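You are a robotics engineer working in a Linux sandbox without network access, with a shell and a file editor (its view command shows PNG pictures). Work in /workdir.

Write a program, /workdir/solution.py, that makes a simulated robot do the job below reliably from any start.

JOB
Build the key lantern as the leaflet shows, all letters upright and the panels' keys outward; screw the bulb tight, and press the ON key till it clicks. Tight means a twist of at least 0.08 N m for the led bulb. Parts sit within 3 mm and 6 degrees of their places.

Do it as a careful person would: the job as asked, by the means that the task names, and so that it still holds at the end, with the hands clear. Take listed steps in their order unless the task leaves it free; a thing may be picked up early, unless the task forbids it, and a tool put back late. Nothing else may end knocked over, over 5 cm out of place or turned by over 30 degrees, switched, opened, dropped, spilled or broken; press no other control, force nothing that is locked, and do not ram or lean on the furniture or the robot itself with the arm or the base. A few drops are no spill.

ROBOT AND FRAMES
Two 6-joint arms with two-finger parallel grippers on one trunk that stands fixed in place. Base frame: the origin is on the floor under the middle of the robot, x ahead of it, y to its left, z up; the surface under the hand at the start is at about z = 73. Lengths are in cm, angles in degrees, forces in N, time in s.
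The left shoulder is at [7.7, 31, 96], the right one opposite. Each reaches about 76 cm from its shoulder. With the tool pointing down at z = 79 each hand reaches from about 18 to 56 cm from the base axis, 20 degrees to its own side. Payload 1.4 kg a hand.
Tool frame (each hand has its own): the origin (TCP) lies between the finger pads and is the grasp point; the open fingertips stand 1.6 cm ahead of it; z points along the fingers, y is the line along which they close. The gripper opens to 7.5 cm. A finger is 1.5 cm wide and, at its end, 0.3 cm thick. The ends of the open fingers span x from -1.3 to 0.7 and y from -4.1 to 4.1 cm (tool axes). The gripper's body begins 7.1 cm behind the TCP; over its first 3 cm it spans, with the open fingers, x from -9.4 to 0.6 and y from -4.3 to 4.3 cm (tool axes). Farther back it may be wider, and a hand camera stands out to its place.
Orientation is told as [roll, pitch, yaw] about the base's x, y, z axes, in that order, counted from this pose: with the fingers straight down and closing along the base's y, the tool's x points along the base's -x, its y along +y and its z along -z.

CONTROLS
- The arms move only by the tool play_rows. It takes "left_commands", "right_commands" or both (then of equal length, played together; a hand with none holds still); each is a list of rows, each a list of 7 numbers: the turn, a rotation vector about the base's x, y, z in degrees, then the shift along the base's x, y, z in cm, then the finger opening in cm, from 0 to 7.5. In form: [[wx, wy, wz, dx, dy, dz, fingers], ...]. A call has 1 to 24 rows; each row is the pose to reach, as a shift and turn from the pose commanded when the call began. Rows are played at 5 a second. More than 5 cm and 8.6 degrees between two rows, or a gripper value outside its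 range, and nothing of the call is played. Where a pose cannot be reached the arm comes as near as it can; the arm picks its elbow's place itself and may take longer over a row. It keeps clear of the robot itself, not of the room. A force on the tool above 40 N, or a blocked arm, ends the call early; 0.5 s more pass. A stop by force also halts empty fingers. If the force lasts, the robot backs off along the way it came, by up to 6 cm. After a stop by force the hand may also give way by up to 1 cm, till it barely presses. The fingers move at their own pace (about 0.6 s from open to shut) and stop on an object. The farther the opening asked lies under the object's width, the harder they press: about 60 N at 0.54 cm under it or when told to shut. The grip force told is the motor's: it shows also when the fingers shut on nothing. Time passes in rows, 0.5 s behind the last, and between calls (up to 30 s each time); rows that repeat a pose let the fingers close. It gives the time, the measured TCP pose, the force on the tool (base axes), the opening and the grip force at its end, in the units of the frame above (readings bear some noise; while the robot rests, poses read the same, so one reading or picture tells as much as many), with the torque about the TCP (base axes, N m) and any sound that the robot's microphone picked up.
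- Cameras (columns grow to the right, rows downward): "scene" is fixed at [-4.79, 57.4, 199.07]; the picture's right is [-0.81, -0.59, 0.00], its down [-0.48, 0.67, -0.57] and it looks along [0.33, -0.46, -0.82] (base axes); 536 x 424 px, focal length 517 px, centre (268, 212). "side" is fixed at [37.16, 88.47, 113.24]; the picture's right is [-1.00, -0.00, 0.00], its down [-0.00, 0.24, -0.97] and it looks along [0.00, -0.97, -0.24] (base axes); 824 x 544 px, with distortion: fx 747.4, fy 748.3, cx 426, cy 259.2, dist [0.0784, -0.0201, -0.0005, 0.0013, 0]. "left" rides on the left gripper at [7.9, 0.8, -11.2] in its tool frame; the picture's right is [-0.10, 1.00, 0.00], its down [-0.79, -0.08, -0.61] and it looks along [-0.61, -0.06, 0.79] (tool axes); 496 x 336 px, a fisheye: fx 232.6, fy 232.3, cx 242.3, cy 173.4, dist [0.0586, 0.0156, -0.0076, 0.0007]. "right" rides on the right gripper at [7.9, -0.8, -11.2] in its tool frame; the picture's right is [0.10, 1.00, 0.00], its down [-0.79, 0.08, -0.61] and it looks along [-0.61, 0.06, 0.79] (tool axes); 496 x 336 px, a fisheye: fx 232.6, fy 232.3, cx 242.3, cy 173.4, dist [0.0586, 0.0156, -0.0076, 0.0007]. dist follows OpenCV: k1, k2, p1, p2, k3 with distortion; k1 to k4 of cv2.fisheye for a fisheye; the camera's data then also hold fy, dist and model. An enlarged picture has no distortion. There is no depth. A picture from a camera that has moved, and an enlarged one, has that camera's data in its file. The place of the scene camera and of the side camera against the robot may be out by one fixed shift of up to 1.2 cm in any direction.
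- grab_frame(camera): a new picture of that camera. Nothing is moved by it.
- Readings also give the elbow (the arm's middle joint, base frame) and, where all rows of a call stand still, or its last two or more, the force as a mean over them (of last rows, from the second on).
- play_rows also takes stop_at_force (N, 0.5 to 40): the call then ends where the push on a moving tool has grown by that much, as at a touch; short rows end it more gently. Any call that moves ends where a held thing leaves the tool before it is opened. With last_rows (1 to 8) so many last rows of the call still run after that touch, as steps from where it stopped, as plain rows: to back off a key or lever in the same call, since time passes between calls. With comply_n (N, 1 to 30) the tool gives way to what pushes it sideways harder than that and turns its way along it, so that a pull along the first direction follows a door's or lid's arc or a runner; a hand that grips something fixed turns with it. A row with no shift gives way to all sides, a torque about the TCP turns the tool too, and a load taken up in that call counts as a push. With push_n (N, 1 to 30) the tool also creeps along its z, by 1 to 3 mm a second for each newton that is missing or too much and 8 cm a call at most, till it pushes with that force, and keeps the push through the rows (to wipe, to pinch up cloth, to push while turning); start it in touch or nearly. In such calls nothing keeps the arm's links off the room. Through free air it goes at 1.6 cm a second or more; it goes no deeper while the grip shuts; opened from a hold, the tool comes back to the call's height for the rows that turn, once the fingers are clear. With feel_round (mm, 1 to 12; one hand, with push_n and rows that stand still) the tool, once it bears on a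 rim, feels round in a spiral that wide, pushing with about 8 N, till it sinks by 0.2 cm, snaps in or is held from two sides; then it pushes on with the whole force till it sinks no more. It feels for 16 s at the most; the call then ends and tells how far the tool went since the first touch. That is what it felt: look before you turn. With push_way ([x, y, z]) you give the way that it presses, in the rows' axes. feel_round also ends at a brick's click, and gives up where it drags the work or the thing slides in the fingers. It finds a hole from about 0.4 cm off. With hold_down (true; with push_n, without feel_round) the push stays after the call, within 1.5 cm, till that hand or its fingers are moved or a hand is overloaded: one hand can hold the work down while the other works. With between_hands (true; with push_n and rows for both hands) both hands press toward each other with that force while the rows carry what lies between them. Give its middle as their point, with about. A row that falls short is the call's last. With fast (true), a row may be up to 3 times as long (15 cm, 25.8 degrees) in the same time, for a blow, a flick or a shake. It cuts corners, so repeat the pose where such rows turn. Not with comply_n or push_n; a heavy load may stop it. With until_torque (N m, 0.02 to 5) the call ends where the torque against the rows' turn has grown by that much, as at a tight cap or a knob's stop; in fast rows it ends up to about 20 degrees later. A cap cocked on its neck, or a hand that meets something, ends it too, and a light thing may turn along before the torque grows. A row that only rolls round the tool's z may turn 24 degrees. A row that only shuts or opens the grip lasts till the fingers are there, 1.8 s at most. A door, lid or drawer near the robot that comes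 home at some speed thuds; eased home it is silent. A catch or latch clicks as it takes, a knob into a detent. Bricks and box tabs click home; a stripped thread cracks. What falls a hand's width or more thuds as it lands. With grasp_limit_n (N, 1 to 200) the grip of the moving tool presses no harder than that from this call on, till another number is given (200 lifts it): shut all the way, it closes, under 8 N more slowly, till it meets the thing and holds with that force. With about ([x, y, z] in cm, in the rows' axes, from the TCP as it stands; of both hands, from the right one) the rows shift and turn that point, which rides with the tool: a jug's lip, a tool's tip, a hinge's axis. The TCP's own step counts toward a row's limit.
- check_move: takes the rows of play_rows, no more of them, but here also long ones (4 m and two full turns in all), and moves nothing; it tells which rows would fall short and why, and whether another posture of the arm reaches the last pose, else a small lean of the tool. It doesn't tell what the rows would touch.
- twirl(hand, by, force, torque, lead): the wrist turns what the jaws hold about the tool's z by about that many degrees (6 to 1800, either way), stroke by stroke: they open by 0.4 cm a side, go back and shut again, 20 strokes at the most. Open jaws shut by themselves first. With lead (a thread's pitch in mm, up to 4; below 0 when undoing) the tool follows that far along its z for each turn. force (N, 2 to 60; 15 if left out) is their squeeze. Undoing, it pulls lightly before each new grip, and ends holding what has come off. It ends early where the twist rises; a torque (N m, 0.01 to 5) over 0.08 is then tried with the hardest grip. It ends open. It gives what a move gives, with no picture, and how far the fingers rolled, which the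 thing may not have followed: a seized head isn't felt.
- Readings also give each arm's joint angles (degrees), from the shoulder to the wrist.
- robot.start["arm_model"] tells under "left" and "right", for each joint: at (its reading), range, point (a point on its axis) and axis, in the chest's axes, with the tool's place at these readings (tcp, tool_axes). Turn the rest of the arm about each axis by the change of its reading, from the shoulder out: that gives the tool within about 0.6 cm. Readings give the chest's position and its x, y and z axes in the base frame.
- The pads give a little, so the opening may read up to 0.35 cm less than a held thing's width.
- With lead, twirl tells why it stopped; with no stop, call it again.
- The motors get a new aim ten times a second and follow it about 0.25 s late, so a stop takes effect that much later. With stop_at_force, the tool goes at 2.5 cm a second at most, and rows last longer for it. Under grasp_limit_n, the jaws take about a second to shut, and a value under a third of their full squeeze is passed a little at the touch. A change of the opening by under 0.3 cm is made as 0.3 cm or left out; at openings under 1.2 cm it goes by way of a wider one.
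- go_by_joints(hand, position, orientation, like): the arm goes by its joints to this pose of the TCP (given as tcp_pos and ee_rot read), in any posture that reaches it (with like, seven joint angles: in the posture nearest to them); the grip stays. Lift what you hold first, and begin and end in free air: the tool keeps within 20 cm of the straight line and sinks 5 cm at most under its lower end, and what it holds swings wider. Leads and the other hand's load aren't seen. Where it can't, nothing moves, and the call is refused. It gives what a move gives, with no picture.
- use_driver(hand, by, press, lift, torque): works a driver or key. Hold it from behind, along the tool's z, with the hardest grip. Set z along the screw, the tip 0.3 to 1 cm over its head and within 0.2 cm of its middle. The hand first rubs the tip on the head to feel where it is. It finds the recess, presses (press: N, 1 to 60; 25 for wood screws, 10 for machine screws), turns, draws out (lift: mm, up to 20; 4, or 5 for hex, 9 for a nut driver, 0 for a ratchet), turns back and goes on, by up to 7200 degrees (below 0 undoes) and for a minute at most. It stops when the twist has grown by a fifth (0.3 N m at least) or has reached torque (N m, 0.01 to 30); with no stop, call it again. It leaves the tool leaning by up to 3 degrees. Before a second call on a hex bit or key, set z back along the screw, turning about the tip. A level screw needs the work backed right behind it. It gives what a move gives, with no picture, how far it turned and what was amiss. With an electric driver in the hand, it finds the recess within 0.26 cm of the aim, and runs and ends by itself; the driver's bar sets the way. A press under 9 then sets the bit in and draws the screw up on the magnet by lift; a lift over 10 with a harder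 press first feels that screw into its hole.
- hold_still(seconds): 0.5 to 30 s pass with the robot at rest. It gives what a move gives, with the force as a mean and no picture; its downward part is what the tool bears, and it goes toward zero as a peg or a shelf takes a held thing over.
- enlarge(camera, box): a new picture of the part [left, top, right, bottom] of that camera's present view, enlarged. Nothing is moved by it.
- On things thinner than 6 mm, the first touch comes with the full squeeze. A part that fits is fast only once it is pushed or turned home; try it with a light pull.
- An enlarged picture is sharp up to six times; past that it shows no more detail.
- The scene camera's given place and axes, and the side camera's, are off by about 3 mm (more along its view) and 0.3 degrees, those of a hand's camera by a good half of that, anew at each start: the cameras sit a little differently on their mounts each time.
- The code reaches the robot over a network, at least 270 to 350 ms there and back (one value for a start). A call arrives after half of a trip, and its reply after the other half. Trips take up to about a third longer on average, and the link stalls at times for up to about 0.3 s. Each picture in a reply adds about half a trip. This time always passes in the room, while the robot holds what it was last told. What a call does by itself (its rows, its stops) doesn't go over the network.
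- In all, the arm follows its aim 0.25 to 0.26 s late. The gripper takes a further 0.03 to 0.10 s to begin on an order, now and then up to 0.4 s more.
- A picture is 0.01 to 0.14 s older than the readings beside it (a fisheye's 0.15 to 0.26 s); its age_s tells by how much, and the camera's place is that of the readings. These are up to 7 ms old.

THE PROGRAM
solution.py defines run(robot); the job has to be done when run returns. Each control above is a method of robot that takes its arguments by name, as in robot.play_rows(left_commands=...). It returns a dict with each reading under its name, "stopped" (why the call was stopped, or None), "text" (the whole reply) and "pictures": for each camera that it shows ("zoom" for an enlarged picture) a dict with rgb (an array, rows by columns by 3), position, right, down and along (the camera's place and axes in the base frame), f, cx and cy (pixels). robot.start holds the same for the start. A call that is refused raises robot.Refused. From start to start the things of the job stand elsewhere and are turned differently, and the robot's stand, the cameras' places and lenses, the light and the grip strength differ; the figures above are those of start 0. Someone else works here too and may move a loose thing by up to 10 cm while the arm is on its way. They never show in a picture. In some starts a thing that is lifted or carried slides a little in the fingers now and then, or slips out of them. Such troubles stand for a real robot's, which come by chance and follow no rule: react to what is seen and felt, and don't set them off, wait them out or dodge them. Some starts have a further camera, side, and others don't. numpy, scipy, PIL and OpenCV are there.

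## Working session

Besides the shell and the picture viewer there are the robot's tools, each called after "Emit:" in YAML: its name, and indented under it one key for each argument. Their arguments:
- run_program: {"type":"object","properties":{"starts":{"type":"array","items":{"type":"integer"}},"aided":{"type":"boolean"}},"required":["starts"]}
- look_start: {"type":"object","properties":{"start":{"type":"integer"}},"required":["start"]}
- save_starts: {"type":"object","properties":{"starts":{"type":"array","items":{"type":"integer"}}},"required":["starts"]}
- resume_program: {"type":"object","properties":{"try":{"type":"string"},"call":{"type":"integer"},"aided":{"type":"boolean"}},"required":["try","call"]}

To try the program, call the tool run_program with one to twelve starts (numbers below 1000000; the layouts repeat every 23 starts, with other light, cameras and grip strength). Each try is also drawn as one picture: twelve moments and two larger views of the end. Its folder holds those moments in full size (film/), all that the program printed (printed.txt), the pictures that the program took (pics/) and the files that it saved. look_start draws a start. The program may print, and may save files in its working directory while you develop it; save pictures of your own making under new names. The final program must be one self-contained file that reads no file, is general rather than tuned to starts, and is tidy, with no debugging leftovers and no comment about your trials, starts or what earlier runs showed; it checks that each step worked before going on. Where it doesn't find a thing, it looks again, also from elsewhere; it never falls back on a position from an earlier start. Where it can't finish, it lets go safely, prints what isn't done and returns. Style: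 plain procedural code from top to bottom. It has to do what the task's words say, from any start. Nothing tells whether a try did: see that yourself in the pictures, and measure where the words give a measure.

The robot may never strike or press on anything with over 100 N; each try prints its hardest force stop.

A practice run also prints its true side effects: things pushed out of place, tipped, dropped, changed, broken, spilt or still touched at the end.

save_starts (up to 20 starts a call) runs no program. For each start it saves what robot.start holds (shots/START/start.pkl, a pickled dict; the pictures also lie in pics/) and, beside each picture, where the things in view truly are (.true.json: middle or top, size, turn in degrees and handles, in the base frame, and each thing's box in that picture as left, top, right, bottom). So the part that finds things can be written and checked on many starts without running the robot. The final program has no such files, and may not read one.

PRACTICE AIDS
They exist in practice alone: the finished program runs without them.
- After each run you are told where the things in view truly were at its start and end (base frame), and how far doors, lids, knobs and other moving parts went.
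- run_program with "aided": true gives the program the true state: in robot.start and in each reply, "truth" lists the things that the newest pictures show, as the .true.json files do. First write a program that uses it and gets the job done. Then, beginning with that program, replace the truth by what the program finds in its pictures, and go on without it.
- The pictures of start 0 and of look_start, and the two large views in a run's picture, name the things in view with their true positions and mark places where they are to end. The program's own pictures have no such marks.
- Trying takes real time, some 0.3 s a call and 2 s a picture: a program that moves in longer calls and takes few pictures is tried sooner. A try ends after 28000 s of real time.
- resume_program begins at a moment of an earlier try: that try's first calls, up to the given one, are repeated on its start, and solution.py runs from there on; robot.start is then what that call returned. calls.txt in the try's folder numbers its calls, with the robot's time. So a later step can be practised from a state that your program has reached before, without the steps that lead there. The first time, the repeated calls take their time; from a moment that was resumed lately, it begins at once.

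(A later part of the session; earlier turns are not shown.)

```bash
cd /workdir; sed -n 1,520p /tmp/s.py
```

```text
"""Builds the key lantern and presses its ON key.

Lengths are in cm and angles in degrees. A pose is a 4 x 4 matrix, and a twist is a small turn (radians)
and shift. The hand cameras match edge models of the parts. One Kalman filter holds the parts' poses and
the errors of the arms, so every picture also calibrates the arm that took it.
"""
import itertools
from types import SimpleNamespace

import cv2
import numpy as np
from scipy.spatial import ConvexHull
from scipy.spatial.transform import Rotation

cv2.setNumThreads(1)
norm = np.linalg.norm
random = np.random.default_rng(0)
HANDS = ("left", "right")
OTHER = {"left": "right", "right": "left"}
TABLE = 73.0


class Trouble(Exception):
    """A step did not work."""


# ---------------------------------------------------------------- poses (all take arrays as well)

def shift(x=0.0, y=0.0, z=0.0):
    steps = np.stack(np.broadcast_arrays(x, y, z), -1)
    poses = np.tile(np.eye(4), steps.shape[:-1] + (1, 1))
    poses[..., :3, 3] = steps
    return poses


def turn(x=0.0, y=0.0, z=0.0):
    vectors = np.radians(np.stack(np.broadcast_arrays(x, y, z), -1))
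    poses = np.tile(np.eye(4), vectors.shape[:-1] + (1, 1))
    poses[..., :3, :3] = Rotation.from_rotvec(vectors.reshape(-1, 3)).as_matrix().reshape(vectors.shape + (3,))
    return poses


def turn_of(poses):
    """The rotation vectors of poses."""
    matrices = poses[..., :3, :3]
    return Rotation.from_matrix(matrices.reshape(-1, 3, 3)).as_rotvec(degrees=True).reshape(matrices.shape[:-1])


def inverse(poses):
    return np.linalg.inv(poses)


def products(*factors):
    """Every product of one pose from each factor."""
    result = np.eye(4)[None]
    for factor in factors:
        result = (result[:, None] @ np.reshape(factor, (1, -1, 4, 4))).reshape(-1, 4, 4)
    return result


def carry(poses, points):
    return np.asarray(points, float) @ np.swapaxes(poses[..., :3, :3], -1, -2) + poses[..., None, :3, 3]


def unit(vectors):
    return vectors / np.maximum(norm(vectors, axis=-1, keepdims=True), 1e-9)


def twisted(twist):
    return shift(*twist[3:]) @ turn(*np.degrees(twist[:3]))


def adjoint(pose):
    """Maps a twist in the pose's own frame to the frame that the pose is given in."""
    axes = pose[:3, :3]
    return np.block([[axes, np.zeros((3, 3))], [np.cross(pose[:3, 3], axes.T).T, axes]])


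def yaw_of(pose):
    return np.degrees(np.arctan2(pose[1, 0] - pose[0, 1], pose[0, 0] + pose[1, 1]))


def tilt_of(poses):
    return np.degrees(np.arccos(np.clip(poses[..., 2, 2], -1, 1)))


def between(start, end, shares):
    """Poses on the straight way from start to end."""
    shares = np.asarray(shares, float)
    poses = turn(*np.outer(turn_of(end @ inverse(start)), shares)) @ start
    poses[:, :3, 3] = start[:3, 3] + np.outer(shares, end[:3, 3] - start[:3, 3])
    return poses


QUARTERS = turn(z=[0, 90, 180, 270])
DOWN = turn(y=180)


# ---------------------------------------------------------------- shapes
# A shape holds lists of: lines (sharp edges), cones and balls (round outlines), hulls (what hides things),
# bounds (what a hand must not hit) and spots (points of a known colour).

def shape(*parts, **own):
    keys = ("lines", "cones", "balls", "hulls", "bounds", "spots")
    return {key: [item for part in parts + (own,) for item in part.get(key, [])] for key in keys}


def oblong(width, depth, z, x=0.0, y=0.0):
    return np.array([[x + a * width / 2, y + b * depth / 2, z] for a, b in ((1, 1), (-1, 1), (-1, -1), (1, -1))])


def square(side, z, x=0.0, y=0.0):
    return oblong(side, side, z, x, y)


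def circle(radius, z, x=0.0, y=0.0, count=24):
    angles = np.linspace(0, 2 * np.pi, count, endpoint=False)
    return np.c_[x + radius * np.cos(angles), y + radius * np.sin(angles), np.full(count, z)]


def wires(*rings):
    """The edges round each ring and from each ring to the next."""
    pairs = [(ring, np.roll(ring, 1, 0)) for ring in rings] + list(zip(rings, rings[1:]))
    return {"lines": [line for pair in pairs for line in np.stack(pair, 1)]}


def hull(*rings):
    return {"hulls": [np.unique(ConvexHull(np.concatenate(rings)).equations.round(6), axis=0)]}


def bound(*rings, rounded=False):
    low, high = np.concatenate(rings).min(0), np.concatenate(rings).max(0)
    half = (high - low) / 2
    return {"bounds": [np.r_[low + half, (0, 0, half[2], half[0]) if rounded else (*half, 0)]]}


def block(*rings):
    return shape(wires(*rings), hull(*rings), bound(*rings))


def lathe(*profile, x=0.0, y=0.0, rims=True):
    """A convex turned body from (radius, z) pairs."""
    rings = [circle(radius, z, x, y) for radius, z in profile]
    return shape(*[wires(ring) for ring in rings if rims], hull(*rings), bound(*rings, rounded=True),
                 cones=[(x, y, *low, *high) for low, high in zip(profile, profile[1:])])


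def spots(colour, weight, *points):
    return {"spots": [(colour, weight, np.concatenate(points))]}


def around(ring, count=3):
    """Points spread along a ring's sides."""
    return np.concatenate([ring + share * (np.roll(ring, 1, 0) - ring) for share in np.arange(count) / count])


def plinth_shape(width=14.0, depth=17.2, height=3.0, hole=1.06, bore=0.71, socket=1.3, socket_top=2.22,
                 collar=2.16, collar_top=0.8, chamfer=0.2, housing=1.5, housing_top=0.5, stem=0.5, stem_top=0.95):
    top = oblong(width, depth, 0, 0, -1.6)
    return shape(
        block(top - (0, 0, height), top), *[wires(square(hole, 0, x, y)) for x, y, _ in square(10, 0)],
        lathe((collar, 0), (collar, collar_top - chamfer), (collar - chamfer, collar_top)),
        lathe((socket, collar_top), (socket, socket_top)), wires(circle(bore, socket_top)),
        block(square(housing, 0, *SWITCH), square(housing, housing_top, *SWITCH)),
        block(square(stem, housing_top, *SWITCH), square(stem, stem_top, *SWITCH)),
        spots("walnut", 0.7, around(oblong(12.5, 15.5, 0, 0, -1.6), 5), around(square(7, 0))),
        spots("white", 0.3, circle(1, socket_top, count=8)),
        spots("walnut", -0.5, around(oblong(17, 20.2, -1.5, 0, -1.6), 5)))


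def board_shape(width=25.0, depth=24.0, height=0.9):
    return shape(block(oblong(width, depth, -height), oblong(width, depth, 0)),
                 spots("green", 1, around(oblong(23.5, 22.5, 0), 10)),
                 spots("green", -1, around(oblong(27, 26, 0), 10)))


def post_board_shape(length=21.0, width=2.8, height=2.1, y=8.73):
    rack = oblong(length, width, height, 0, y)
    return shape(board_shape(), block(rack * (1, 1, 0), rack), spots("green", -0.6, around(rack, 6)),
                 spots("green", 0.3, around(oblong(18, 3, 0, 0, 3), 5)))


def panel_board_shape(span=5.03, rail=0.74, length=18.9, height=3.0, x=7.5, y=-6.0, ring=1.6, bore=0.73, top=1.43):
    rails = [oblong(rail, length, height, -5 + side * span) for side in (-1, 1)]
    sheets = [oblong(7, 0, z, -5, row) for row in PANEL_ROWS for z in (9, 10.5)]
    return shape(board_shape(), *[block(rail * (1, 1, 0), rail) for rail in rails],
                 lathe((ring, 0), (ring, top), x=x, y=y), wires(circle(bore, top, x, y)),
                 spots("yellow", 0.7, *sheets), spots("green", -0.3, circle(1.2, top, x, y, 8)))


def post_shape(side=1.8, height=11.2, groove=0.49, floor=0.37, peg=0.71, peg_top=12.33, tip=0.35, chamfer=0.19,
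               tenon=1.0, tenon_end=-2.0):
    """The origin is at the foot of the body, and the grooves face +x and +y."""
    s, g, f = side / 2, groove / 2, floor
    section = np.array([(-s, -s, 0), (s, -s, 0), (s, -g, 0), (f, -g, 0), (f, g, 0), (s, g, 0), (s, s, 0),
                        (g, s, 0), (g, f, 0), (-g, f, 0), (-g, s, 0), (-s, s, 0)])
    pieces = [(-s, f, -s, f), (-s, s, -s, -g), (-s, -g, -s, s), (g, s, g, s)]
    return shape(
        wires(section, section + (0, 0, height)), bound(section, section + (0, 0, height)),
        *[hull(list(itertools.product(piece[:2], piece[2:], (0, height)))) for piece in pieces],
        block(square(peg, height), square(peg, peg_top - chamfer), square(tip, peg_top)),
        block(square(tenon - 2 * chamfer, tenon_end), square(tenon, tenon_end + chamfer), square(tenon, 0)),
        spots("beech", 1, np.outer(np.arange(-1.7, 12.3, 0.8), (0, 0, 1)), *[square(1.1, z) for z in (0.5, 5.5, 10.7)]),
        spots("beech", -1, *[square(4.4, z) for z in (1, 5, 10)], np.outer((-3, -2.6, -2.3, 12.6, 12.9, 13.3), (0, 0, 1))))


def panel_shape(width=9.1, height=11.0, thick=0.41, pitch=1.92, row=1.71, key=1.745, face=1.325, rise=0.965):
    """The origin is at the middle of the lower edge, and the keys face -y."""
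    def rim(beyond):
        return carry(turn(x=90), around(oblong(width + 2 * beyond, height + 2 * beyond, 0, 0, height / 2), 8))

    keys = [carry(shift((i - 1.5) * pitch, -thick / 2, row + j * pitch) @ turn(x=90), [square(key, 0), square(face, rise)])
            for i in range(4) for j in range(4)]
    return shape(block(oblong(width, thick, 0), oblong(width, thick, height)), bound(*np.concatenate(keys)),
                 *[shape(wires(*rings), hull(*rings)) for rings in keys],
                 spots("yellow", 1, rim(-0.3), oblong(6, 0, 9.5), oblong(2, 0, 9.5)), spots("yellow", -0.7, rim(0.4), rim(1)))


def frame_shape(side=12.6, height=1.18, window=7.2, hole=0.78):
    bar = oblong(side, (side - window) / 2, 0, 0, (side + window) / 4)
    bars = [carry(quarter, [bar, bar + (0, 0, height)]) for quarter in QUARTERS]
    return shape(wires(square(side, 0), square(side, height)), wires(square(window, 0), square(window, height)),
                 *[wires(square(hole, height, x, y)) for x, y, _ in square(10, 0)],
                 *[shape(hull(*rings), bound(*rings)) for rings in bars],
                 spots("walnut", 1, around(square(11.5, height), 5), around(square(8.3, height), 4)),
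                 spots("walnut", -0.5, around(square(4.5, 0.6))), spots("walnut", -0.5, around(square(15, 0.6), 5)))


def roof_shape(side=8.24, edge=0.34, top=7.63, height=0.67, plug=7.0, depth=0.7, stem=0.5, neck=1.5, knob=0.9, crown=2.6):
    """The origin is under the plate, where it rests on the frame."""
    return shape(block(square(side, 0), square(side, edge), square(top, height)),
                 block(square(plug, -depth), square(plug, 0)), lathe((stem, height), (stem, neck)),
                 lathe((knob, neck), (knob, crown - 0.2), (knob - 0.2, crown)),
                 spots("beech", 0.5, around(square(6.8, height), 4), around(square(4, height))),
                 spots("brass", 0.5, circle(0.5, 2, count=8)), spots("beech", -0.4, around(square(10, 0), 4)),
                 spots("brass", -0.5, circle(2, 1, count=8)))


def tube_shape(outer=2.5, inner=2.2, height=8.0):
    """The origin is at the middle."""
    ends = (-height / 2, height / 2)
    return shape(lathe(*[(outer, z) for z in ends]), *[wires(circle(inner, z)) for z in ends],
                 spots("white", 1, *[circle(2.2, z, count=8) for z in (-3.6, -1.2, 1.2, 3.6)]),
                 spots("white", -0.8, *[circle(4.2, z, count=8) for z in (-5.2, 0, 5.2)]))


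def bulb_shape(globe=1.75, waist=1.3, waist_z=-1.25, neck=0.72, neck_z=-2.48, base=0.66, base_z=-3.73, tip=0.3, end=-4.05):
    """The origin is at the middle of the globe, and the screw base points along -z."""
    rings = [circle(globe * np.cos(angle), globe * np.sin(angle), count=10) for angle in np.linspace(-1.2, 1.2, 5)]
    return shape(hull(*rings), bound(*rings, rounded=True), {"balls": [globe]},
                 lathe((neck, neck_z), (waist, waist_z), rims=False), wires(circle(neck, neck_z)),
                 lathe((tip, end), (base, base_z), (base, neck_z), rims=False), wires(circle(base, base_z)),
                 spots("white", 0.7, circle(1.2, 0, count=8), circle(0.5, 1.1, count=4)),
                 spots("white", 0.3, circle(0.3, -2.3, count=4)),
                 spots("white", -1, circle(3, 0, count=8), circle(1.5, 2.7, count=4), circle(2, -3, count=4)))


def keycap_shape(side=1.75, waist=0.92, top=1.485, height=1.37, mouth=0.85, tall=0.643, o_x=-0.313, o_wide=0.617,
                 n_x=0.328, n_wide=0.516, pen=0.124):
    """The origin is at the middle of the underside, and the word ON stands upright along +y."""
    a, b, c = n_wide / 2, tall / 2, n_wide / 2 - pen
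    letter_n = np.array([(-a, -b), (-c, -b), (-c, b - 0.2), (c, -b), (a, -b), (a, b), (c, b), (c, 0.2 - b), (-c, b), (-a, b)])
    letter_o = [circle(1, 0, count=12) * (o_wide / 2 - inset, b - inset, 0) + (o_x, 0, height) for inset in (0, pen)]
    return shape(block(square(side, 0), square(side, waist), square(top, height)), wires(square(mouth, 0)),
                 *[wires(ring) for ring in letter_o],
                 wires(np.c_[letter_n + (n_x, 0), np.full(10, height)]),
                 spots("red", 1, square(1.3, 0.2), square(1.1, 0.9), around(square(0.6, 0.5))),
                 spots("red", -1, circle(2, 0.7, count=8), square(2, -0.9), square(2, 2.3)))


def leaflet_shape(width=42.0, length=29.7):
    """The origin is at the middle of the lower edge, and the print faces -y."""
    sheet, low = oblong(width, 0.2, 0, 0, 0.1), [(x, 0, z) for x in (-1, 1) for z in (1, 3, 5, 7, 9)]
    return shape(wires(np.r_[sheet[2:], sheet[:1:-1] + (0, 0, length)]), hull(sheet, sheet + (0, 0, length)),
                 bound(sheet, sheet + (0, 3, length)),
                 spots("white", 1, np.linspace((-20, 0, 0.6), (20, 0, 0.6), 14), np.multiply(low, (20.3, 1, 1))),
                 spots("white", -1, np.linspace((-20, -1, -0.5), (20, -1, -0.5), 14), np.multiply(low, (22, 1, 1))))


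def hand_hulls(opening):
    """What the fingers and the palm hide, in the tool's frame."""
    x, z, thick = np.transpose([(0.75, 1.7, 0.4), (-0.55, 1.7, 0.4), (-1.4, 0.7, 0.6), (-4.8, -2.3, 1.9),
                                (0.75, -4.5, 2.8), (-7, -4.5, 2.8)])
    inner = np.full(len(x), opening / 2 - 0.12)
    sides = [hull(np.c_[x, side * inner, z], np.c_[x, side * (opening / 2 + thick), z]) for side in (-1, 1)]
    return shape(*sides, hull(*[oblong(10.4, max(opening + 5.8, 8.8), z, -4.4) for z in (-3.9, -14)]))["hulls"]


SWITCH = (0.0, -8.5)
PANEL_ROWS = (-8.1, -2.7, 2.7, 8.1)
POSTS = [f"post {number}" for number in range(1, 5)]
PANELS = [f"panel {number}" for number in range(1, 5)]
SHAPES = {"plinth": plinth_shape(), "post board": post_board_shape(), "panel board": panel_board_shape(),
          "keycap": keycap_shape(), "bulb": bulb_shape(), "tube": tube_shape(), "frame": frame_shape(),
          "roof": roof_shape(), "leaflet": leaflet_shape(),
          **dict.fromkeys(POSTS, post_shape()), **dict.fromkeys(PANELS, panel_shape())}
SUPPORTS = ("plinth", "post board", "panel board")
STANDING = (*SUPPORTS, "leaflet")
LOOSE = ("keycap", "bulb", "tube", "frame", "roof")
RACKED = (*POSTS, *PANELS)

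# The ways a thing can rest on a level top, and by how many degrees it may be tilted out of them.
RESTS = {"plinth": ([shift(z=3.2)], 0.1), "post board": ([shift(z=0.9)], 0.1), "panel board": ([shift(z=0.9)], 0.1),
         "leaflet": ([turn(x=-27)], 1), "frame": ([shift()], 3), "roof": ([shift(z=0.7), shift(z=2.2) @ turn(x=152)], 7),
         "keycap": ([shift(), shift(z=0.9) @ turn(x=90), shift(z=0.5) @ turn(x=35), shift(z=1.35) @ turn(x=180)], 9),
         "bulb": ([shift(z=1.75) @ turn(x=72), shift(z=4)], 12),
         "tube": ([shift(z=z) @ turn(x=tilt) for z, tilt in ((4, 0), (4.3, 30), (4, 60), (2.5, 90))], 10),
         **dict.fromkeys(POSTS, ([shift(z=0.9) @ turn(x=90)], 7)),
         **dict.fromkeys(PANELS, ([shift(z=0.2) @ turn(x=-90), shift(z=1.17) @ turn(x=90)], 6))}


def kind(name):
    return name.rstrip(" 1234")


# ---------------------------------------------------------------- the arms' build (the right mirrors the left)

LOWEST = np.array([-148, -88, 2, -88, 2, -118.0])
HIGHEST = np.array([173, 118, 175, 88, 178, 118.0])
UPPER_ARM, FOREARM, WRIST, TOOL = 26.4, (24.5, 6.0), 7.4, np.array([4.4, 0, 16.63])
SHOULDER = np.array([6, 30, 96.0])
STIFFNESS = np.array([80, 80, 80, 10, 10, 10.0])  # N m per radian
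MIRROR = {"left": np.eye(4), "right": np.diag([1.0, -1, 1, 1])}


def links(hand, joints):
    """The poses of upper arm, forearm, wrist and tool."""
    q = np.moveaxis(np.asarray(joints, float), -1, 0)
    upper = shift(*SHOULDER) @ turn(z=-q[0]) @ shift(2) @ turn(y=q[1])
    fore = upper @ shift(z=UPPER_ARM) @ turn(y=q[2] - 90)
    wrist = fore @ shift(FOREARM[0], 0, FOREARM[1]) @ turn(y=q[3] - 90)
    tool = wrist @ shift(z=-WRIST) @ turn(x=q[4] - 90) @ turn(z=q[5]) @ DOWN @ shift(*TOOL)
    return [MIRROR[hand] @ link @ MIRROR[hand] for link in (upper, fore, wrist, tool)]


def forward(hand, joints):
    return links(hand, joints)[-1]


def backward(hand, poses):
    """The joint angles for tool poses, and the room left before the arm is stretched (about in degrees)."""
    poses = MIRROR[hand] @ poses @ MIRROR[hand]
    axes = poses[..., :3, :3]
    x, y, z = np.moveaxis(poses[..., :3, 3] - axes @ TOOL - SHOULDER, -1, 0)
    heading = np.arctan2(y, x)
    cos, sin = np.cos(heading)[..., None], np.sin(heading)[..., None]
    ahead, aside = cos * axes[..., 0, :] + sin * axes[..., 1, :], cos * axes[..., 1, :] - sin * axes[..., 0, :]
    pitch = np.arctan2(-ahead[..., 2], -axes[..., 2, 2])
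    out, up = np.hypot(x, y) - 2 + WRIST * np.sin(pitch), z + WRIST * np.cos(pitch)
    reach, fore = np.hypot(out, up), np.hypot(*FOREARM)
    bend = np.arccos(np.clip((reach ** 2 - UPPER_ARM ** 2 - fore ** 2) / (2 * UPPER_ARM * fore), -1, 1))
    shoulder = np.arctan2(out, up) - np.arctan2(fore * np.sin(bend), UPPER_ARM + fore * np.cos(bend))
    elbow = bend + np.arctan2(FOREARM[1], FOREARM[0])
    joints = [-heading, shoulder, elbow, pitch + np.pi - shoulder - elbow, np.arccos(np.clip(-aside[..., 2], -1, 1)),
              np.arctan2(-aside[..., 0], aside[..., 1])]
    return np.degrees(np.stack(joints, -1)), 6 * (UPPER_ARM + fore - reach)


def jacobian(hand, joints):
    """The tool's twist in the base frame, about the base's origin, per degree of each joint."""
    poses = forward(hand, joints + np.r_[np.zeros((1, 6)), 0.001 * np.eye(6)])
    steps = poses[1:] @ inverse(poses[0])
    return np.c_[np.radians(turn_of(steps)), steps[:, :3, 3]].T / 0.001


def gravity(joints):
    """How the arm's weight loads each joint, roughly."""
    upper, fore, wrist = np.sin(np.radians(np.cumsum(joints[..., 1:4], -1) - (0, 13.8, 0))).T
    loads = np.zeros(np.shape(joints))
    loads[..., 3] = 0.15 * wrist * np.sin(np.radians(joints[..., 4]))
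    loads[..., 2] = loads[..., 3] + 0.45 * fore
    loads[..., 1] = loads[..., 2] + 0.8 * upper
    return loads


# Balls that fill the left arm, as (x, y, z, radius) in the frame of their link.
FINGER_BALLS = np.array([(x, radius, z, radius) for z, radius, row in (
    (1.42, 0.18, (-0.28, 0.1, 0.48)), (0.8, 0.28, (-0.85, -0.25, 0.38)), (0, 0.38, (-1.5, -0.6, 0.28)),
    (-1, 0.6, (-2.3, -1.1, 0.05)), (-2.2, 0.87, (-3.3, -1.8, -0.2)), (-3.6, 1.15, (-5.5, -3, -0.5)),
    (-5, 1.35, (-8.2, -5.7, -3.2, -0.7))) for x in row])
LINK_BALLS = [np.array(balls, float) for balls in (
    [(0, 0, z, 5) for z in (19, 26)],
    [(x, 0, 6, 4.5) for x in (4, 10, 16)] + [(21, 0, 3, 4.5)],
    [(0, 0, 0, 4.5), (0, 0, -7.4, 4), (4.5, 0, -7.4, 3.4), (7, 0, -7.4, 3.4), (0, 0, -4, 4)],
    [(x, y, -6.6, 1.35) for x in (-8.2, -5.7, -3.2, -0.7) for y in (-3.1, -1, 1, 3.1)]
    + [(-4.4, 0, -10, 3.3), (-4.4, 0, -13, 3.3), (-8.3, 0, -9, 1.8), (9, 0.9, -12.5, 2.4)]
    + [(x, 0.3 + x / 15, -12.3, 1.2) for x in np.arange(-0.5, 7, 1.5)])]


def hand_balls(opening):
    return np.concatenate(LINK_BALLS[3:] + [(FINGER_BALLS + (0, opening / 2, 0, 0)) * (1, side, 1, 1) for side in (-1, 1)])


# ---------------------------------------------------------------- what the robot believes
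# Each node has a pose on its parent (None is the room, and a hand's name its tool). The filter's state holds
# a twist for each node and, for each arm, the errors of its joints (offset, sag under weight, slack) and
# a shift of the whole arm.

CAMERAS = {hand: f"{hand} camera" for hand in HANDS}
SLOTS = {hand: slice(21 * i, 21 * i + 21) for i, hand in enumerate(HANDS)}
SLOTS.update({name: slice(42 + 6 * i, 48 + 6 * i) for i, name in enumerate([*CAMERAS.values(), *SHAPES])})
SIZE = 42 + 6 * (len(SLOTS) - 2)
SLACK = np.array([0.17, 0.16, 0.16, 0.26, 0.24, 0.24])
BACKLASH = np.array([0.12, 0.08, 0.04, 0.02, 0.09, 0.07])

world = SimpleNamespace(robot=None, poses={}, parents={}, errors={}, covariance=None, arms={}, placed={}, notes={})


def joint_error(hand, joints):
    """What the true joint angles have over their readings, backlash aside."""
    offset, sag, slack = world.errors[hand][:18].reshape(3, 6)
    return offset + sag * gravity(joints) + slack


def joints_now(hand):
    arm = world.arms[hand]
    return arm.read + joint_error(hand, arm.read) - arm.side * BACKLASH


def base_of(hand):
    return shift(*world.errors[hand][18:])


def tool_at(hand, joints):
    return base_of(hand) @ forward(hand, joints)


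def where(name):
    """The pose of a node or a tool in the base frame."""
    if name is None:
        return np.eye(4)
    if name in HANDS:
        return tool_at(name, joints_now(name))
    return where(world.parents[name]) @ world.poses[name]


def sensitivity(name):
    """How the filter's state moves a node, as a twist in the base frame."""
    if name is not None and name not in HANDS:
        matrix = sensitivity(world.parents[name])
        matrix[:, SLOTS[name]] = adjoint(where(name))
        return matrix
    matrix = np.zeros((6, SIZE))
    if name in HANDS:
        moves = adjoint(base_of(name)) @ jacobian(name, joints_now(name))
        matrix[:, SLOTS[name]] = np.c_[moves, moves * gravity(world.arms[name].read), moves, np.eye(6)[:, 3:]]
    return matrix


def relative_sensitivity(name, other):
    """How the filter's state moves a node against another, as a twist in the node's own frame."""
    return adjoint(inverse(where(name))) @ (sensitivity(name) - sensitivity(other))


def correct(change):
    for hand in HANDS:
        world.errors[hand] = world.errors[hand] + change[SLOTS[hand]]
    for name in world.poses:
        world.poses[name] = world.poses[name] @ twisted(change[SLOTS[name]])


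def observe(rows, misfit, noise):
    """Updates the filter with a linear measurement."""
    gain = world.covariance @ rows.T @ np.linalg.inv(rows @ world.covariance @ rows.T + np.diag(np.square(noise)))
    world.covariance = world.covariance - gain @ rows @ world.covariance
    correct(gain @ misfit)


def loosen(name, angle, length, frame=None):
    """Adds doubt to a node's pose, about the axes of a frame (by default the base's axes at the node)."""
    pose = where(name)
    to_own = adjoint(inverse(pose) @ (shift(*pose[:3, 3]) if frame is None else frame))
    spread = np.r_[np.radians(angle) * np.ones(3), length * np.ones(3)]
    world.covariance[SLOTS[name], SLOTS[name]] += to_own * spread ** 2 @ to_own.T


def assume(name, parent, pose, angle, length, frame=None):
    """Starts a node afresh at a pose on its parent."""
    world.parents[name], world.poses[name] = parent, pose
    world.covariance[SLOTS[name], :] = world.covariance[:, SLOTS[name]] = 0
    loosen(name, angle, length, frame)


def forget(name):
    world.poses.pop(name, None)
    world.parents.pop(name, None)


def children(name):
    return [child for child in world.poses if world.parents[child] == name and child in SHAPES]


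def known(name):
    return name is None or name in HANDS or name in world.poses and known(world.parents[name])


def things():
    return [name for name in SHAPES if known(name)]


def middle_of(name):
    bounds = np.array(SHAPES[name]["bounds"])
    return carry(where(name), [(bounds[:, :3] + bounds[:, 3:6]).max(0) / 2 + (bounds[:, :3] - bounds[:, 3:6]).min(0) / 2])[0]


def size_of(name):
    """The radius of a ball round a thing."""
    return norm(carry(where(name), skin(SHAPES[name]["bounds"])) - middle_of(name), axis=1).max()


def snapshot():
    return dict(world.poses), dict(world.parents), dict(world.errors), world.covariance.copy()


def restore(saved):
    world.poses, world.parents, world.errors, world.covariance = (item.copy() for item in saved)


def renew_slack(hand, travel):
    """A joint that has travelled takes up its slack anew."""
```

```bash
cd /workdir; sed -n 520,1000p /tmp/s.py
```

```text
    """A joint that has travelled takes up its slack anew."""
    kept = np.exp(-travel / 12)
    world.errors[hand] = world.errors[hand] * np.r_[np.ones(12), kept, np.ones(3)]
    scale, index = np.ones(SIZE), np.arange(SIZE)[SLOTS[hand]][12:18]
    scale[index] = kept
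    world.covariance *= np.outer(scale, scale)
    world.covariance[index, index] += (1 - kept ** 2) * SLACK ** 2


# ---------------------------------------------------------------- keeping clear

ROOM = [(shift(), bounds) for bounds in (  # the table, the robot's trunk, its mast and its arms' feet
    (60, 0, TABLE - 10, 45, 100, 10, 0), (0, 0, 43, 18.5, 46, 43.5, 0), (-4, 0, 140, 0, 0, 60, 7),
    (6, 30, 90, 0, 0, 8, 5.5), (6, -30, 90, 0, 0, 8, 5.5))]
UNSEEN = [(shift(), (50, 0, 82, 25, 70, 9.5, 0))]  # where tall things may stand that have not been found


def load_of(hand):
    """The things that move with a hand."""
    held = children(hand)
    return held + [child for name in held for child in children(name)]


def arm_balls(hand, joints, opening):
    groups = LINK_BALLS[:3] + [hand_balls(opening)]
    centres = [carry(base_of(hand) @ link @ MIRROR[hand], balls[:, :3]) for link, balls in zip(links(hand, joints), groups)]
    return np.concatenate(centres, -2), np.concatenate(groups)[:, 3]


def obstacles(hand, skip=()):
    """All that an arm must not hit: the room, the things and the other arm (with no hand given, neither arm)."""
    items = ROOM + UNSEEN * (not all(map(known, STANDING)))
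    for name in things():
        if name not in skip and not (hand and name in load_of(hand)):
            items += [(where(name), bounds) for bounds in SHAPES[name]["bounds"]]
    if hand:
        other = OTHER[hand]
        centres, radii = arm_balls(other, joints_now(other), world.arms[other].width)
        items += [(shift(), (*centre, 0, 0, radius + 3, radius + 3)) for centre, radius in zip(centres, radii) if radius > 1.3]
    return scene_of(items)


def scene_of(items):
    frames, bounds = (np.array(column, float) for column in zip(*items))
    return inverse(frames @ shift(*bounds[:, :3].T)), bounds[:, 3:]


def gaps(points, frame, size):
    """How far points lie outside one bound."""
    over = np.abs(points @ frame[:3, :3].T + frame[:3, 3]) - size[:3]
    x, y, z = np.moveaxis(over, -1, 0)
    flat = np.hypot(np.maximum(x, 0), np.maximum(y, 0)) + np.minimum(np.maximum(x, y), 0) - size[3]
    return np.hypot(np.maximum(flat, 0), np.maximum(z, 0)) + np.minimum(np.maximum(flat, z), 0)


def clearance(centres, radii, scene, enough=4.0):
    """The least gap between balls (last axis but one) and a scene, up to a gap that is enough."""
    shape, centres = centres.shape[:-1], centres.reshape(-1, 3)
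    least, radii = np.full(len(centres), enough), np.broadcast_to(radii, shape).ravel()
    lowest = centres[:, 2] - radii - enough
    for frame, size in zip(*scene):
        middle = -frame[:3, 3] @ frame[:3, :3]
        extent = (size[:3] + (size[3], size[3], 0)) @ np.abs(frame[:3, :3])
        near = np.flatnonzero(lowest < middle[2] + extent[2])
        for axis in (1, 0):
            near = near[np.abs(centres[near, axis] - middle[axis]) < extent[axis] + enough + radii[near]]
        least[near] = np.minimum(least[near], gaps(centres[near], frame, size) - radii[near])
    return least.reshape(shape).min(-1)


def skin(bounds):
    """Points on some bounds."""
    points = []
    for x, y, z, a, b, c, radius in bounds:
        for level in np.linspace(z - c, z + c, 2 + int(c)):
            if radius:
                points.append(circle(radius + a, level, x, y, 8))
            else:
                points.append(around(oblong(2 * a, 2 * b, level, x, y), 1 + int(max(a, b))))
    return np.concatenate(points)


def room_for(hand, joints, scene, opening, load=None):
    """The clearance of an arm in each posture, with a load given as points in the tool's frame."""
    centres, radii = arm_balls(hand, joints, opening)
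    if load is not None:
        centres = np.concatenate([centres, carry(tool_at(hand, joints), load)], -2)
        radii = np.r_[radii, np.zeros(len(load))]
    return clearance(centres, radii, scene)


def reach(hand, poses):
    """The true joint angles for tool poses, and their margin to the arm's limits."""
    joints, stretch = backward(hand, inverse(base_of(hand)) @ poses)
    read = joints - world.errors[hand][:6]
    return joints, np.minimum(np.minimum(read - LOWEST, HIGHEST - read).min(-1), stretch)


# ---------------------------------------------------------------- moving the arms

FRICTION = np.array([0.38, 1.2, 0.85, 0.85, 0.72, 0.75])
WEIGHTS = {"plinth": 4.5, "keycap": 0, "bulb": 0.15, "tube": 0.4, "post": 0.2, "panel": 0.6, "frame": 0.8, "roof": 0.7}


def read_pose(reply, hand):
    axes = Rotation.from_euler("xyz", reply[f"{hand}_ee_rot"], degrees=True).as_matrix()
    pose = shift(*reply[f"{hand}_tcp_pos"])
    pose[:3, :3] = axes
    return pose @ DOWN


def read_joints(reply, hand):
    return (backward(hand, read_pose(reply, hand))[0] + np.delete(reply[f"{hand}_joint angles"], 2)) / 2


def take_readings(reply):
    for hand, arm in world.arms.items():
        joints = read_joints(reply, hand)
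        renew_slack(hand, np.maximum(np.abs(joints - arm.read) - 0.1, 0))
        arm.read, arm.width = joints, reply[f"{hand}_gripper_width"]
    world.notes["reply"] = reply
    world.notes["heard"] += "".join(line for line in reply["text"].splitlines() if line.startswith("heard"))
    return reply["stopped"] or ("out of reach" if "out of reach" in reply["text"] else None)


def take_charge():
    """Makes the commanded poses known again, by commanding the poses that the arms are in."""
    for hand, arm in world.arms.items():
        arm.aim = np.clip(arm.read, LOWEST + 1, HIGHEST - 1)
        pose = forward(hand, arm.aim)
        angles = Rotation.from_matrix((pose @ DOWN)[:3, :3]).as_euler("xyz", degrees=True)
        try:
            take_readings(world.robot.go_by_joints(hand=hand, position=pose[:3, 3].tolist(), orientation=angles.tolist()))
        except world.robot.Refused:
            arm.aim = arm.read


def spaced(hand, corners, length, angle):
    """Postures along a way through corner postures, with steps no longer than given."""
    path = []
    for start, end in zip(corners, corners[1:]):
        poses = forward(hand, np.linspace(start, end, 7))
        far = norm(np.diff(poses[:, :3, 3], axis=0), axis=1).max() / length
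        turned = norm(turn_of(poses[1:] @ inverse(poses[:-1])), axis=1).max() / angle
        path += list(np.linspace(start, end, 2 + int(6 * max(far, turned)))[1:])


def play(hand, aims, opening=None, **options):
    """Commands joint angles, one set a row. Returns why the arm stopped early, if it did."""
    arm = world.arms[hand]
    arm.opening = arm.opening if opening is None else float(np.clip(opening, 0, 7.5))
    path = [arm.aim]
    for aim in np.clip(aims, LOWEST + 0.5, HIGHEST - 0.5):
        path += list(spaced(hand, [path[-1], aim], 4.9, 8.4))
    for first in range(1, len(path), 24):
        start, poses = forward(hand, arm.aim), forward(hand, path[first:first + 24])
        rows = np.c_[turn_of(poses @ inverse(start)), poses[:, :3, 3] - start[:3, 3], np.full(len(poses), arm.opening)]
        try:
            stopped = take_readings(world.robot.play_rows(**{f"{hand}_commands": rows.tolist()}, **options))
        except world.robot.Refused as refusal:
            stopped = str(refusal) or "refused"
        arm.aim = path[first:first + 24][-1]
        if stopped:
            take_charge()
            return stopped
    return None


def aims_for(hand, path):
    """The commands that take the true joints along a path: ahead of it by each moving joint's friction."""
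    arm = world.arms[hand]
    path = np.asarray(path, float)
    aims, push, last = [], np.zeros(6), joints_now(hand)
    for joints in path:
        moving = np.abs(joints - last) > 0.12
        push, last = np.where(moving, np.sign(joints - last), push), np.where(moving, joints, last)
        arm.side = np.where(push == 0, arm.side, push)
        lag = np.where(push > 0, arm.lag[0], np.where(push < 0, arm.lag[1], arm.lag.mean(0)))
        aims.append(joints - joint_error(hand, joints) + arm.side * BACKLASH + lag)
    return np.array(aims)


def give(hand, joints, force, point):
    """How far each joint gives while the tool exerts a force at a point."""
    moves = jacobian(hand, joints)
    return np.degrees(np.degrees(force @ (moves[3:] + np.cross(moves[:3].T, point).T)) / 100 / STIFFNESS)


def bearing(hand, joints):
    """How far each joint gives under what the hand holds."""
    return sum((give(hand, joints, np.array([0, 0, WEIGHTS[kind(name)]]), carry(
        tool_at(hand, joints) @ inverse(where(hand)), [middle_of(name)])[0]) for name in children(hand)), np.zeros(6))


def drive(hand, path, opening=None, learn=False):
    """Moves along a path of true joint angles in free air. Slow moves teach the joints' friction."""
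    arm, asked = world.arms[hand], np.abs(path[-1] - joints_now(hand))
    loads = np.linspace(bearing(hand, path[0]), bearing(hand, path[-1]), len(path))
    stopped = play(hand, aims_for(hand, path) + loads, opening)
    if stopped:
        raise Trouble(f"the {hand} arm was stopped: {stopped}")
    short = arm.side * (path[-1] - joints_now(hand))
    for joint in np.flatnonzero(learn & (asked > 0.3)):
        side, way = arm.side[joint], int(arm.side[joint] < 0)
        lag = side * arm.lag[way, joint] + 0.8 * short[joint] - 0.5 * np.clip(short[joint], -0.35, 0.35)
        arm.lag[way, joint] = side * np.clip(lag, 0.3 * FRICTION[joint], 3 * FRICTION[joint])


def raised(hand, joints, count=120):
    """A posture, and random postures above and behind it."""
    pose = tool_at(hand, joints)
    outward = shift(*pose[:3, 3]) @ turn(z=(1 if hand == "right" else -1) * joints[0])
    up, back, pitch = (random.uniform(0, 1, (count, 3)) * random.uniform(0, 1, (count, 1)) * (24, 16, 40)).T
    found, margin = reach(hand, outward @ shift(-back, 0, up) @ turn(y=-pitch) @ inverse(outward) @ pose)
    return np.r_[[joints], found[margin > 2]]


def clear_way(hand, goal, widths, load):
    """Corner postures on a way to a goal that keeps clear of everything, with the fingers changing half way."""
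    start, scene = joints_now(hand), obstacles(hand)
    ends = [room_for(hand, joints, scene, width, load) for joints, width in zip((start, goal), widths)]

    def crowding(way):
        """By which share the clearance falls short of one that grows from either end, at worst and in all."""
        path = spaced(hand, way, 1.5, 5)
        steps, half = np.arange(1, len(path) + 1), len(path) // 2
        wanted = np.minimum(np.minimum(ends[0] + 0.3 * steps, ends[1] + 0.3 * steps[::-1]) - 0.4, 3)
        shares = [(wanted[part] - room_for(hand, path[part], scene, width, load)) / (2 + wanted[part].clip(0) / 3)
                  for part, width in zip((slice(half + 1), slice(half, None)), widths)]
        shares = np.concatenate(shares).clip(0)
        return shares.max() + 0.05 * shares.sum()

    firsts, lasts = raised(hand, start), raised(hand, goal)
    ways = [(start, firsts[random.integers(len(firsts))], lasts[random.integers(len(lasts))], goal) for _ in range(250)]
    ways.sort(key=lambda way: np.abs(np.diff(way, axis=0) * (1, 1, 1, 0.7, 0.7, 0.5)).max(1).sum())
    least, best = np.inf, None
    for way in [(start, goal)] + ways[:20] + ways[20::4]:
        corners = [corner for corner in way[1:-1] if (corner != start).any() and (corner != goal).any()]
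        way = np.array([start, *corners, goal])
        least, best = min((least, best), (crowding(way), way), key=lambda item: item[0])
        if least == 0:
            return best
    best = np.insert(best, (1, -1), (0.7 * best[[0, -1]] + 0.3 * best[[1, -2]]), 0)
    for _ in range(400):
        if least < 0.1:
            break
        way, corner, step = best.copy(), random.integers(1, len(best) - 1), random.uniform(0.5, 4)
        nudge = shift(*random.normal(size=3) * step) @ turn(*random.normal(size=3) * 2 * step)
        way[corner], margin = reach(hand, tool_at(hand, way[corner]) @ nudge)
        if margin > 2:
            least, best = min((least, best), (crowding(way), way), key=lambda item: item[0])
    if least > 1.2:
        raise Trouble(f"no clear way for the {hand} arm")
    return best


def slowed(hand, path, opening, load):
    """The rows along a path of postures: the less room there is, the more of them."""
    room = room_for(hand, path, obstacles(hand), opening, load)
    counts = np.ceil(2.4 / np.maximum(np.minimum(room[1:], room[:-1]), 0.6)).astype(int)
    return np.concatenate([np.linspace(start, end, count + 1)[1:] for start, end, count in zip(path, path[1:], counts)])


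def travel(hand, goal, opening=None):
    """Takes an arm and its load to a posture by a way that keeps clear of everything. Empty fingers move half way."""
    load = [carry(inverse(where(hand)) @ where(name), skin(SHAPES[name]["bounds"])) for name in load_of(hand)]
    load, opening = (np.concatenate(load), None) if load else (None, opening)
    widths = (world.arms[hand].width, world.arms[hand].width if opening is None else opening)
    way = clear_way(hand, goal, widths, load)
    legs = [spaced(hand, leg, 4.2, 7.3) for leg in zip(way, way[1:])]
    path = np.concatenate([way[:1]] + [np.r_[leg, leg[-1:]] for leg in legs])
    half = (len(path) - 1) // 2 * (abs(widths[0] - widths[1]) > 0.3)
    if half:
        drive(hand, slowed(hand, path[:half + 1], widths[0], load))
    drive(hand, np.r_[slowed(hand, path[half:], widths[1], load), [goal, goal]], opening)


def straight(hand, pose, step=1.0):
    """Moves the tool to a pose in a straight line."""
    now = where(hand)
    count = 2 + int(max(norm(pose[:3, 3] - now[:3, 3]) / step, norm(turn_of(pose @ inverse(now))) / (3 * step)))
    shares = np.arange(1, count + 1) / count
    path, margin = reach(hand, between(now, pose, 1 - (1 - shares) ** 1.4))
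    if margin.min() < 0:
        raise Trouble(f"the {hand} arm cannot reach")
    drive(hand, path, learn=True)


def backed(tools, distance, along):
    """Tool poses moved back along their fingers, or else up."""
    return tools @ shift(z=-distance) if along else shift(z=distance) @ tools


def lift(hand, height, along=False):
    """Raises the tool, or draws it back along its fingers, as straight as the joints' limits allow."""
    shares = np.linspace(0, 1, 3 + int(height))[1:]
    drive(hand, reach(hand, backed(where(hand), height * (1 - (1 - shares) ** 1.4), along))[0])


def settle(hand, pose, tolerance=0.2):
    """Goes straight to a pose, and on until the readings agree."""
    for _ in range(3):
        straight(hand, pose)
        if norm(where(hand)[:3, 3] - pose[:3, 3]) < tolerance:
            break


def relax(hand):
    """Takes the push off an arm and leaves it where it is."""
    arm = world.arms[hand]
    play(hand, [arm.read + arm.lag.mean(0)] * 2)


def fingers(hand, opening, force=200):
    """Moves the fingers alone, with the arm relaxed, until they are there or press on something."""
    arm = world.arms[hand]
    for _ in range(3):
        play(hand, [arm.read + arm.lag.mean(0)] * 4, opening, grasp_limit_n=force)
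        if abs(arm.width - arm.opening) < 0.3 or world.notes["reply"][f"{hand}_grip_force"] > 0.7 * min(force, 30):
            break


def camera_pose(picture):
    pose = shift(*picture["position"])
    pose[:3, :3] = Rotation.from_matrix(np.array([picture[key] for key in ("right", "down", "along")]).T).as_matrix()
    return pose


def station(hand, far, bearing, pitch, height=98.0):
    """A posture above the table, short of stretching the arm, from which the camera looks down and outward."""
    pose = shift(*SHOULDER[:2], height) @ turn(z=bearing) @ shift(far) @ turn(y=-pitch) @ DOWN
    read = backward("left", pose)[0]
    spare = max(40 - read[2], 0) * np.array([0, -0.6, 1, -0.4, 0, 0])
    return np.minimum(read + spare, HIGHEST - 6) + world.errors[hand][:6]


def first_doubt(hand):
    """The covariance of an arm's errors. They leave the tool's position nearly right in the middle of its range."""
    joints = station(hand, 40, -10, 0, 80)
    moves = (adjoint(shift(*-forward(hand, joints)[:3, 3])) @ jacobian(hand, joints))[3:]
    ties = np.eye(21)
    ties[18:, :12] = -np.c_[moves, moves * gravity(joints)]
    spread = np.r_[0.7, 0.7, 0.7, 3, 3, 3, np.full(6, 0.7), SLACK, np.full(3, 0.4)]
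    return ties * spread ** 2 @ ties.T


def wake_up(robot):
    world.robot, world.covariance = robot, np.zeros((SIZE, SIZE))
    world.notes.update(heard="", moved=[], tried=[])
    for hand in HANDS:
        joints, lens = read_joints(robot.start, hand), robot.start["pictures"][hand]
        mount = inverse(forward(hand, joints)) @ camera_pose(lens)
        world.arms[hand] = SimpleNamespace(read=joints, aim=joints, side=np.zeros(6), lag=np.array([FRICTION, -FRICTION]),
                                           opening=7.5, width=7.5, mount=mount, lens=lens, table=BRIGHT_TABLE)
        world.errors[hand] = np.zeros(21)
        world.covariance[SLOTS[hand], SLOTS[hand]] = first_doubt(hand)
        assume(CAMERAS[hand], hand, mount, 0.25, 0.16)
    take_charge()


# ---------------------------------------------------------------- matching edges

def project(lens, points):
    """Pixels for points in the camera's frame."""
    flat = points[..., :2] / np.maximum(points[..., 2:], 0.1)
    if lens.get("model") == "fisheye":
        radius = norm(points[..., :2], axis=-1, keepdims=True) + 1e-9
        angle = np.arctan2(radius, points[..., 2:])
        flat = points[..., :2] / radius * angle * np.polyval([*lens["dist"][::-1], 1], angle ** 2)
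    return flat * (lens["f"], lens.get("fy", lens["f"])) + (lens["cx"], lens["cy"])


def photograph(hand, target=None, radius=None):
    """A picture from a hand's camera, once that is still: all of its view, or a ball round a target enlarged."""
    arm = world.arms[hand]
    for _ in range(3):
        if target is None:
            picture = world.robot.grab_frame(camera=hand)["pictures"][hand]
        else:
            point, size = carry(inverse(where(CAMERAS[hand])), [target])[0], np.array(arm.lens["rgb"].shape[1::-1])
            half = np.clip(arm.lens["f"] * np.arctan(radius / norm(point)), 42, 130)
            middle = np.clip(project(arm.lens, point), half, size - half)
            box = np.r_[middle - half, middle + half].tolist()
            picture = world.robot.enlarge(camera=hand, box=box)["pictures"]["zoom"]
        tool, before = camera_pose(picture) @ inverse(arm.mount), forward(hand, arm.read)
        seen = backward(hand, tool)[0]
        arm.read = np.where(np.abs(seen - arm.read) < 0.15, (seen + arm.read) / 2, seen)
        if norm((tool - before)[:3, 3]) < 0.35:
            break
    image = cv2.GaussianBlur(8 * np.sqrt(picture["rgb"].astype(np.float32) + 4), (0, 0), 1.0)
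    return {**picture, "hand": hand, "image": image, "maps": {}}


def outlines(form, eye):
    """The sharp edges of a shape, with the outlines that its round parts show to an eye."""
    lines = list(form["lines"])
    for x, y, r0, z0, r1, z1 in form["cones"]:
        away = eye[:2] - (x, y)
        cosine = (r0 + (r1 - r0) / (z1 - z0) * (eye[2] - z0)) / max(norm(away), 1e-6)
        for side in (-1, 1) * bool(abs(cosine) < 1):
            angle = np.arctan2(away[1], away[0]) + side * np.arccos(cosine)
            lines.append([(x + r * np.cos(angle), y + r * np.sin(angle), z) for r, z in ((r0, z0), (r1, z1))])
    for radius in form["balls"]:
        share = (radius / norm(eye)) ** 2
        axes = np.linalg.svd(eye[None])[2]
        ring = share * eye + circle(radius * np.sqrt(1 - share), 0, count=36) @ axes[[1, 2, 0]]
        lines += [line for line in wires(ring)["lines"] if line[:, 2].min() > -0.65 * radius]
    return np.array(lines)


def hidden(points, eye, hulls):
    """Which points lie behind or in any of some convex hulls."""
    planes, starts = np.concatenate(hulls), np.cumsum([0] + [len(planes) for planes in hulls[:-1]])
    height = planes[:, :3] @ points.T + planes[:, 3:] + 0.03
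    slope = planes[:, :3] @ (eye - points).T
    share = -height / np.where(np.abs(slope) < 1e-9, 1e-9, slope)
    enters = np.maximum.reduceat(np.where(slope < 0, share, 0), starts)
    leaves = np.minimum.reduceat(np.where(slope >= 0, share, 1), starts)
    return (np.maximum(enters, 0) < np.minimum(leaves, 1)).any(0)


def in_sight(hand, points, tool=None, skip=()):
    """Which points are hidden from a hand's camera by no thing and no hand, were the tool at a pose."""
    tool = where(hand) if tool is None else tool
    eye, clear = (tool @ world.poses[CAMERAS[hand]])[:3, 3], np.ones(len(points), bool)
    blockers = [(tool if each == hand else where(each), hand_hulls(world.arms[each].width), 20) for each in HANDS]
    blockers += [(tool @ inverse(where(hand)) @ where(name) if name in load_of(hand) else where(name),
                  SHAPES[name]["hulls"], 20 if "board" in name else 13) for name in things() if name not in skip]
    for pose, hulls, size in blockers:
        back = inverse(pose)
        near = clear & (norm(np.cross(unit(points - eye), pose[:3, 3] - eye), axis=1) < size)
        if near.any():
            clear[near] = ~hidden(carry(back, points[near]), carry(back, [eye])[0], hulls)
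    return clear


def in_camera(view, name):
    return inverse(where(CAMERAS[view["hand"]])) @ where(name)


def edge_samples(view, name):
    """Points along the visible edges of a thing: their places, directions and the length each stands for."""
    pose = in_camera(view, name)
    lines = outlines(SHAPES[name], inverse(pose)[:3, 3])
    ends = project(view, carry(pose, lines.reshape(-1, 3))).reshape(-1, 2, 2)
    pixels = norm(ends[:, 1] - ends[:, 0], axis=1)
    counts = np.clip(np.ceil(pixels / 8), 1, 150).astype(int) * (pixels > 2)
    index = np.repeat(np.arange(len(lines)), counts)
    shares = (np.arange(len(index)) - np.repeat(np.cumsum(counts) - counts, counts) + 0.5) / counts[index]
    spans = (lines[:, 1] - lines[:, 0])[index]
    points = lines[index, 0] + shares[:, None] * spans
    seen = carry(pose, points)
    at = project(view, seen)
    keep = (seen[:, 2] > 3) & (at > 4).all(1) & (at < np.array(view["rgb"].shape[1::-1]) - 4).all(1)
    keep[keep] = in_sight(view["hand"], carry(where(name), points[keep]))
    return points[keep], unit(spans[keep]), (norm(spans, axis=1) / counts[index])[keep]


def imaged(view, pose, points, directions):
    """Where edge points show, their edges' normals, and how the pixels move with the thing's twist."""
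    seen = carry(pose, points)
    at = project(view, seen)
    slopes = np.stack([project(view, seen + 0.001 * axis) - at for axis in pose[:3, :3].T], -1) / 0.001
    along = unit(np.einsum("nij,nj->ni", slopes, directions))
    return at, along[:, ::-1] * (1, -1), np.concatenate([np.cross(points[:, None], slopes), slopes], -1)


def nearest_edges(view, at, normals, span):
    """How far along each normal the likeliest edge lies, and how sure it is."""
    steps, profile = np.arange(-span - 2, span + 3), 0
    for side in (-1.5, 0, 1.5):
        grid = ((at + side * normals[:, ::-1] * (1, -1))[:, None] + steps[:, None] * normals[:, None] - 0.5).astype(np.float32)
        profile = profile + cv2.remap(view["image"], grid, None, cv2.INTER_LINEAR, borderMode=cv2.BORDER_REPLICATE) / 3
    slope = norm(profile[:, 2:] - profile[:, :-2], axis=2) / 2
    before, here, after = slope[:, :-2], slope[:, 1:-1], slope[:, 2:]
    merit = ((here > before) & (here >= after)) * np.minimum(here, 4) * np.exp(-2 * (steps[2:-2] / span) ** 2)
    best = np.arange(len(at)), merit.argmax(1)
    a, b, c = before[best], here[best], after[best]
    offset = steps[2:-2][best[1]] + np.clip((a - c) / np.minimum(2 * (a - 2 * b + c), -1e-6), -0.5, 0.5)
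    return offset, np.clip((b - 0.8) / 1.7, 0, 1) * (merit[best] > 0)
```

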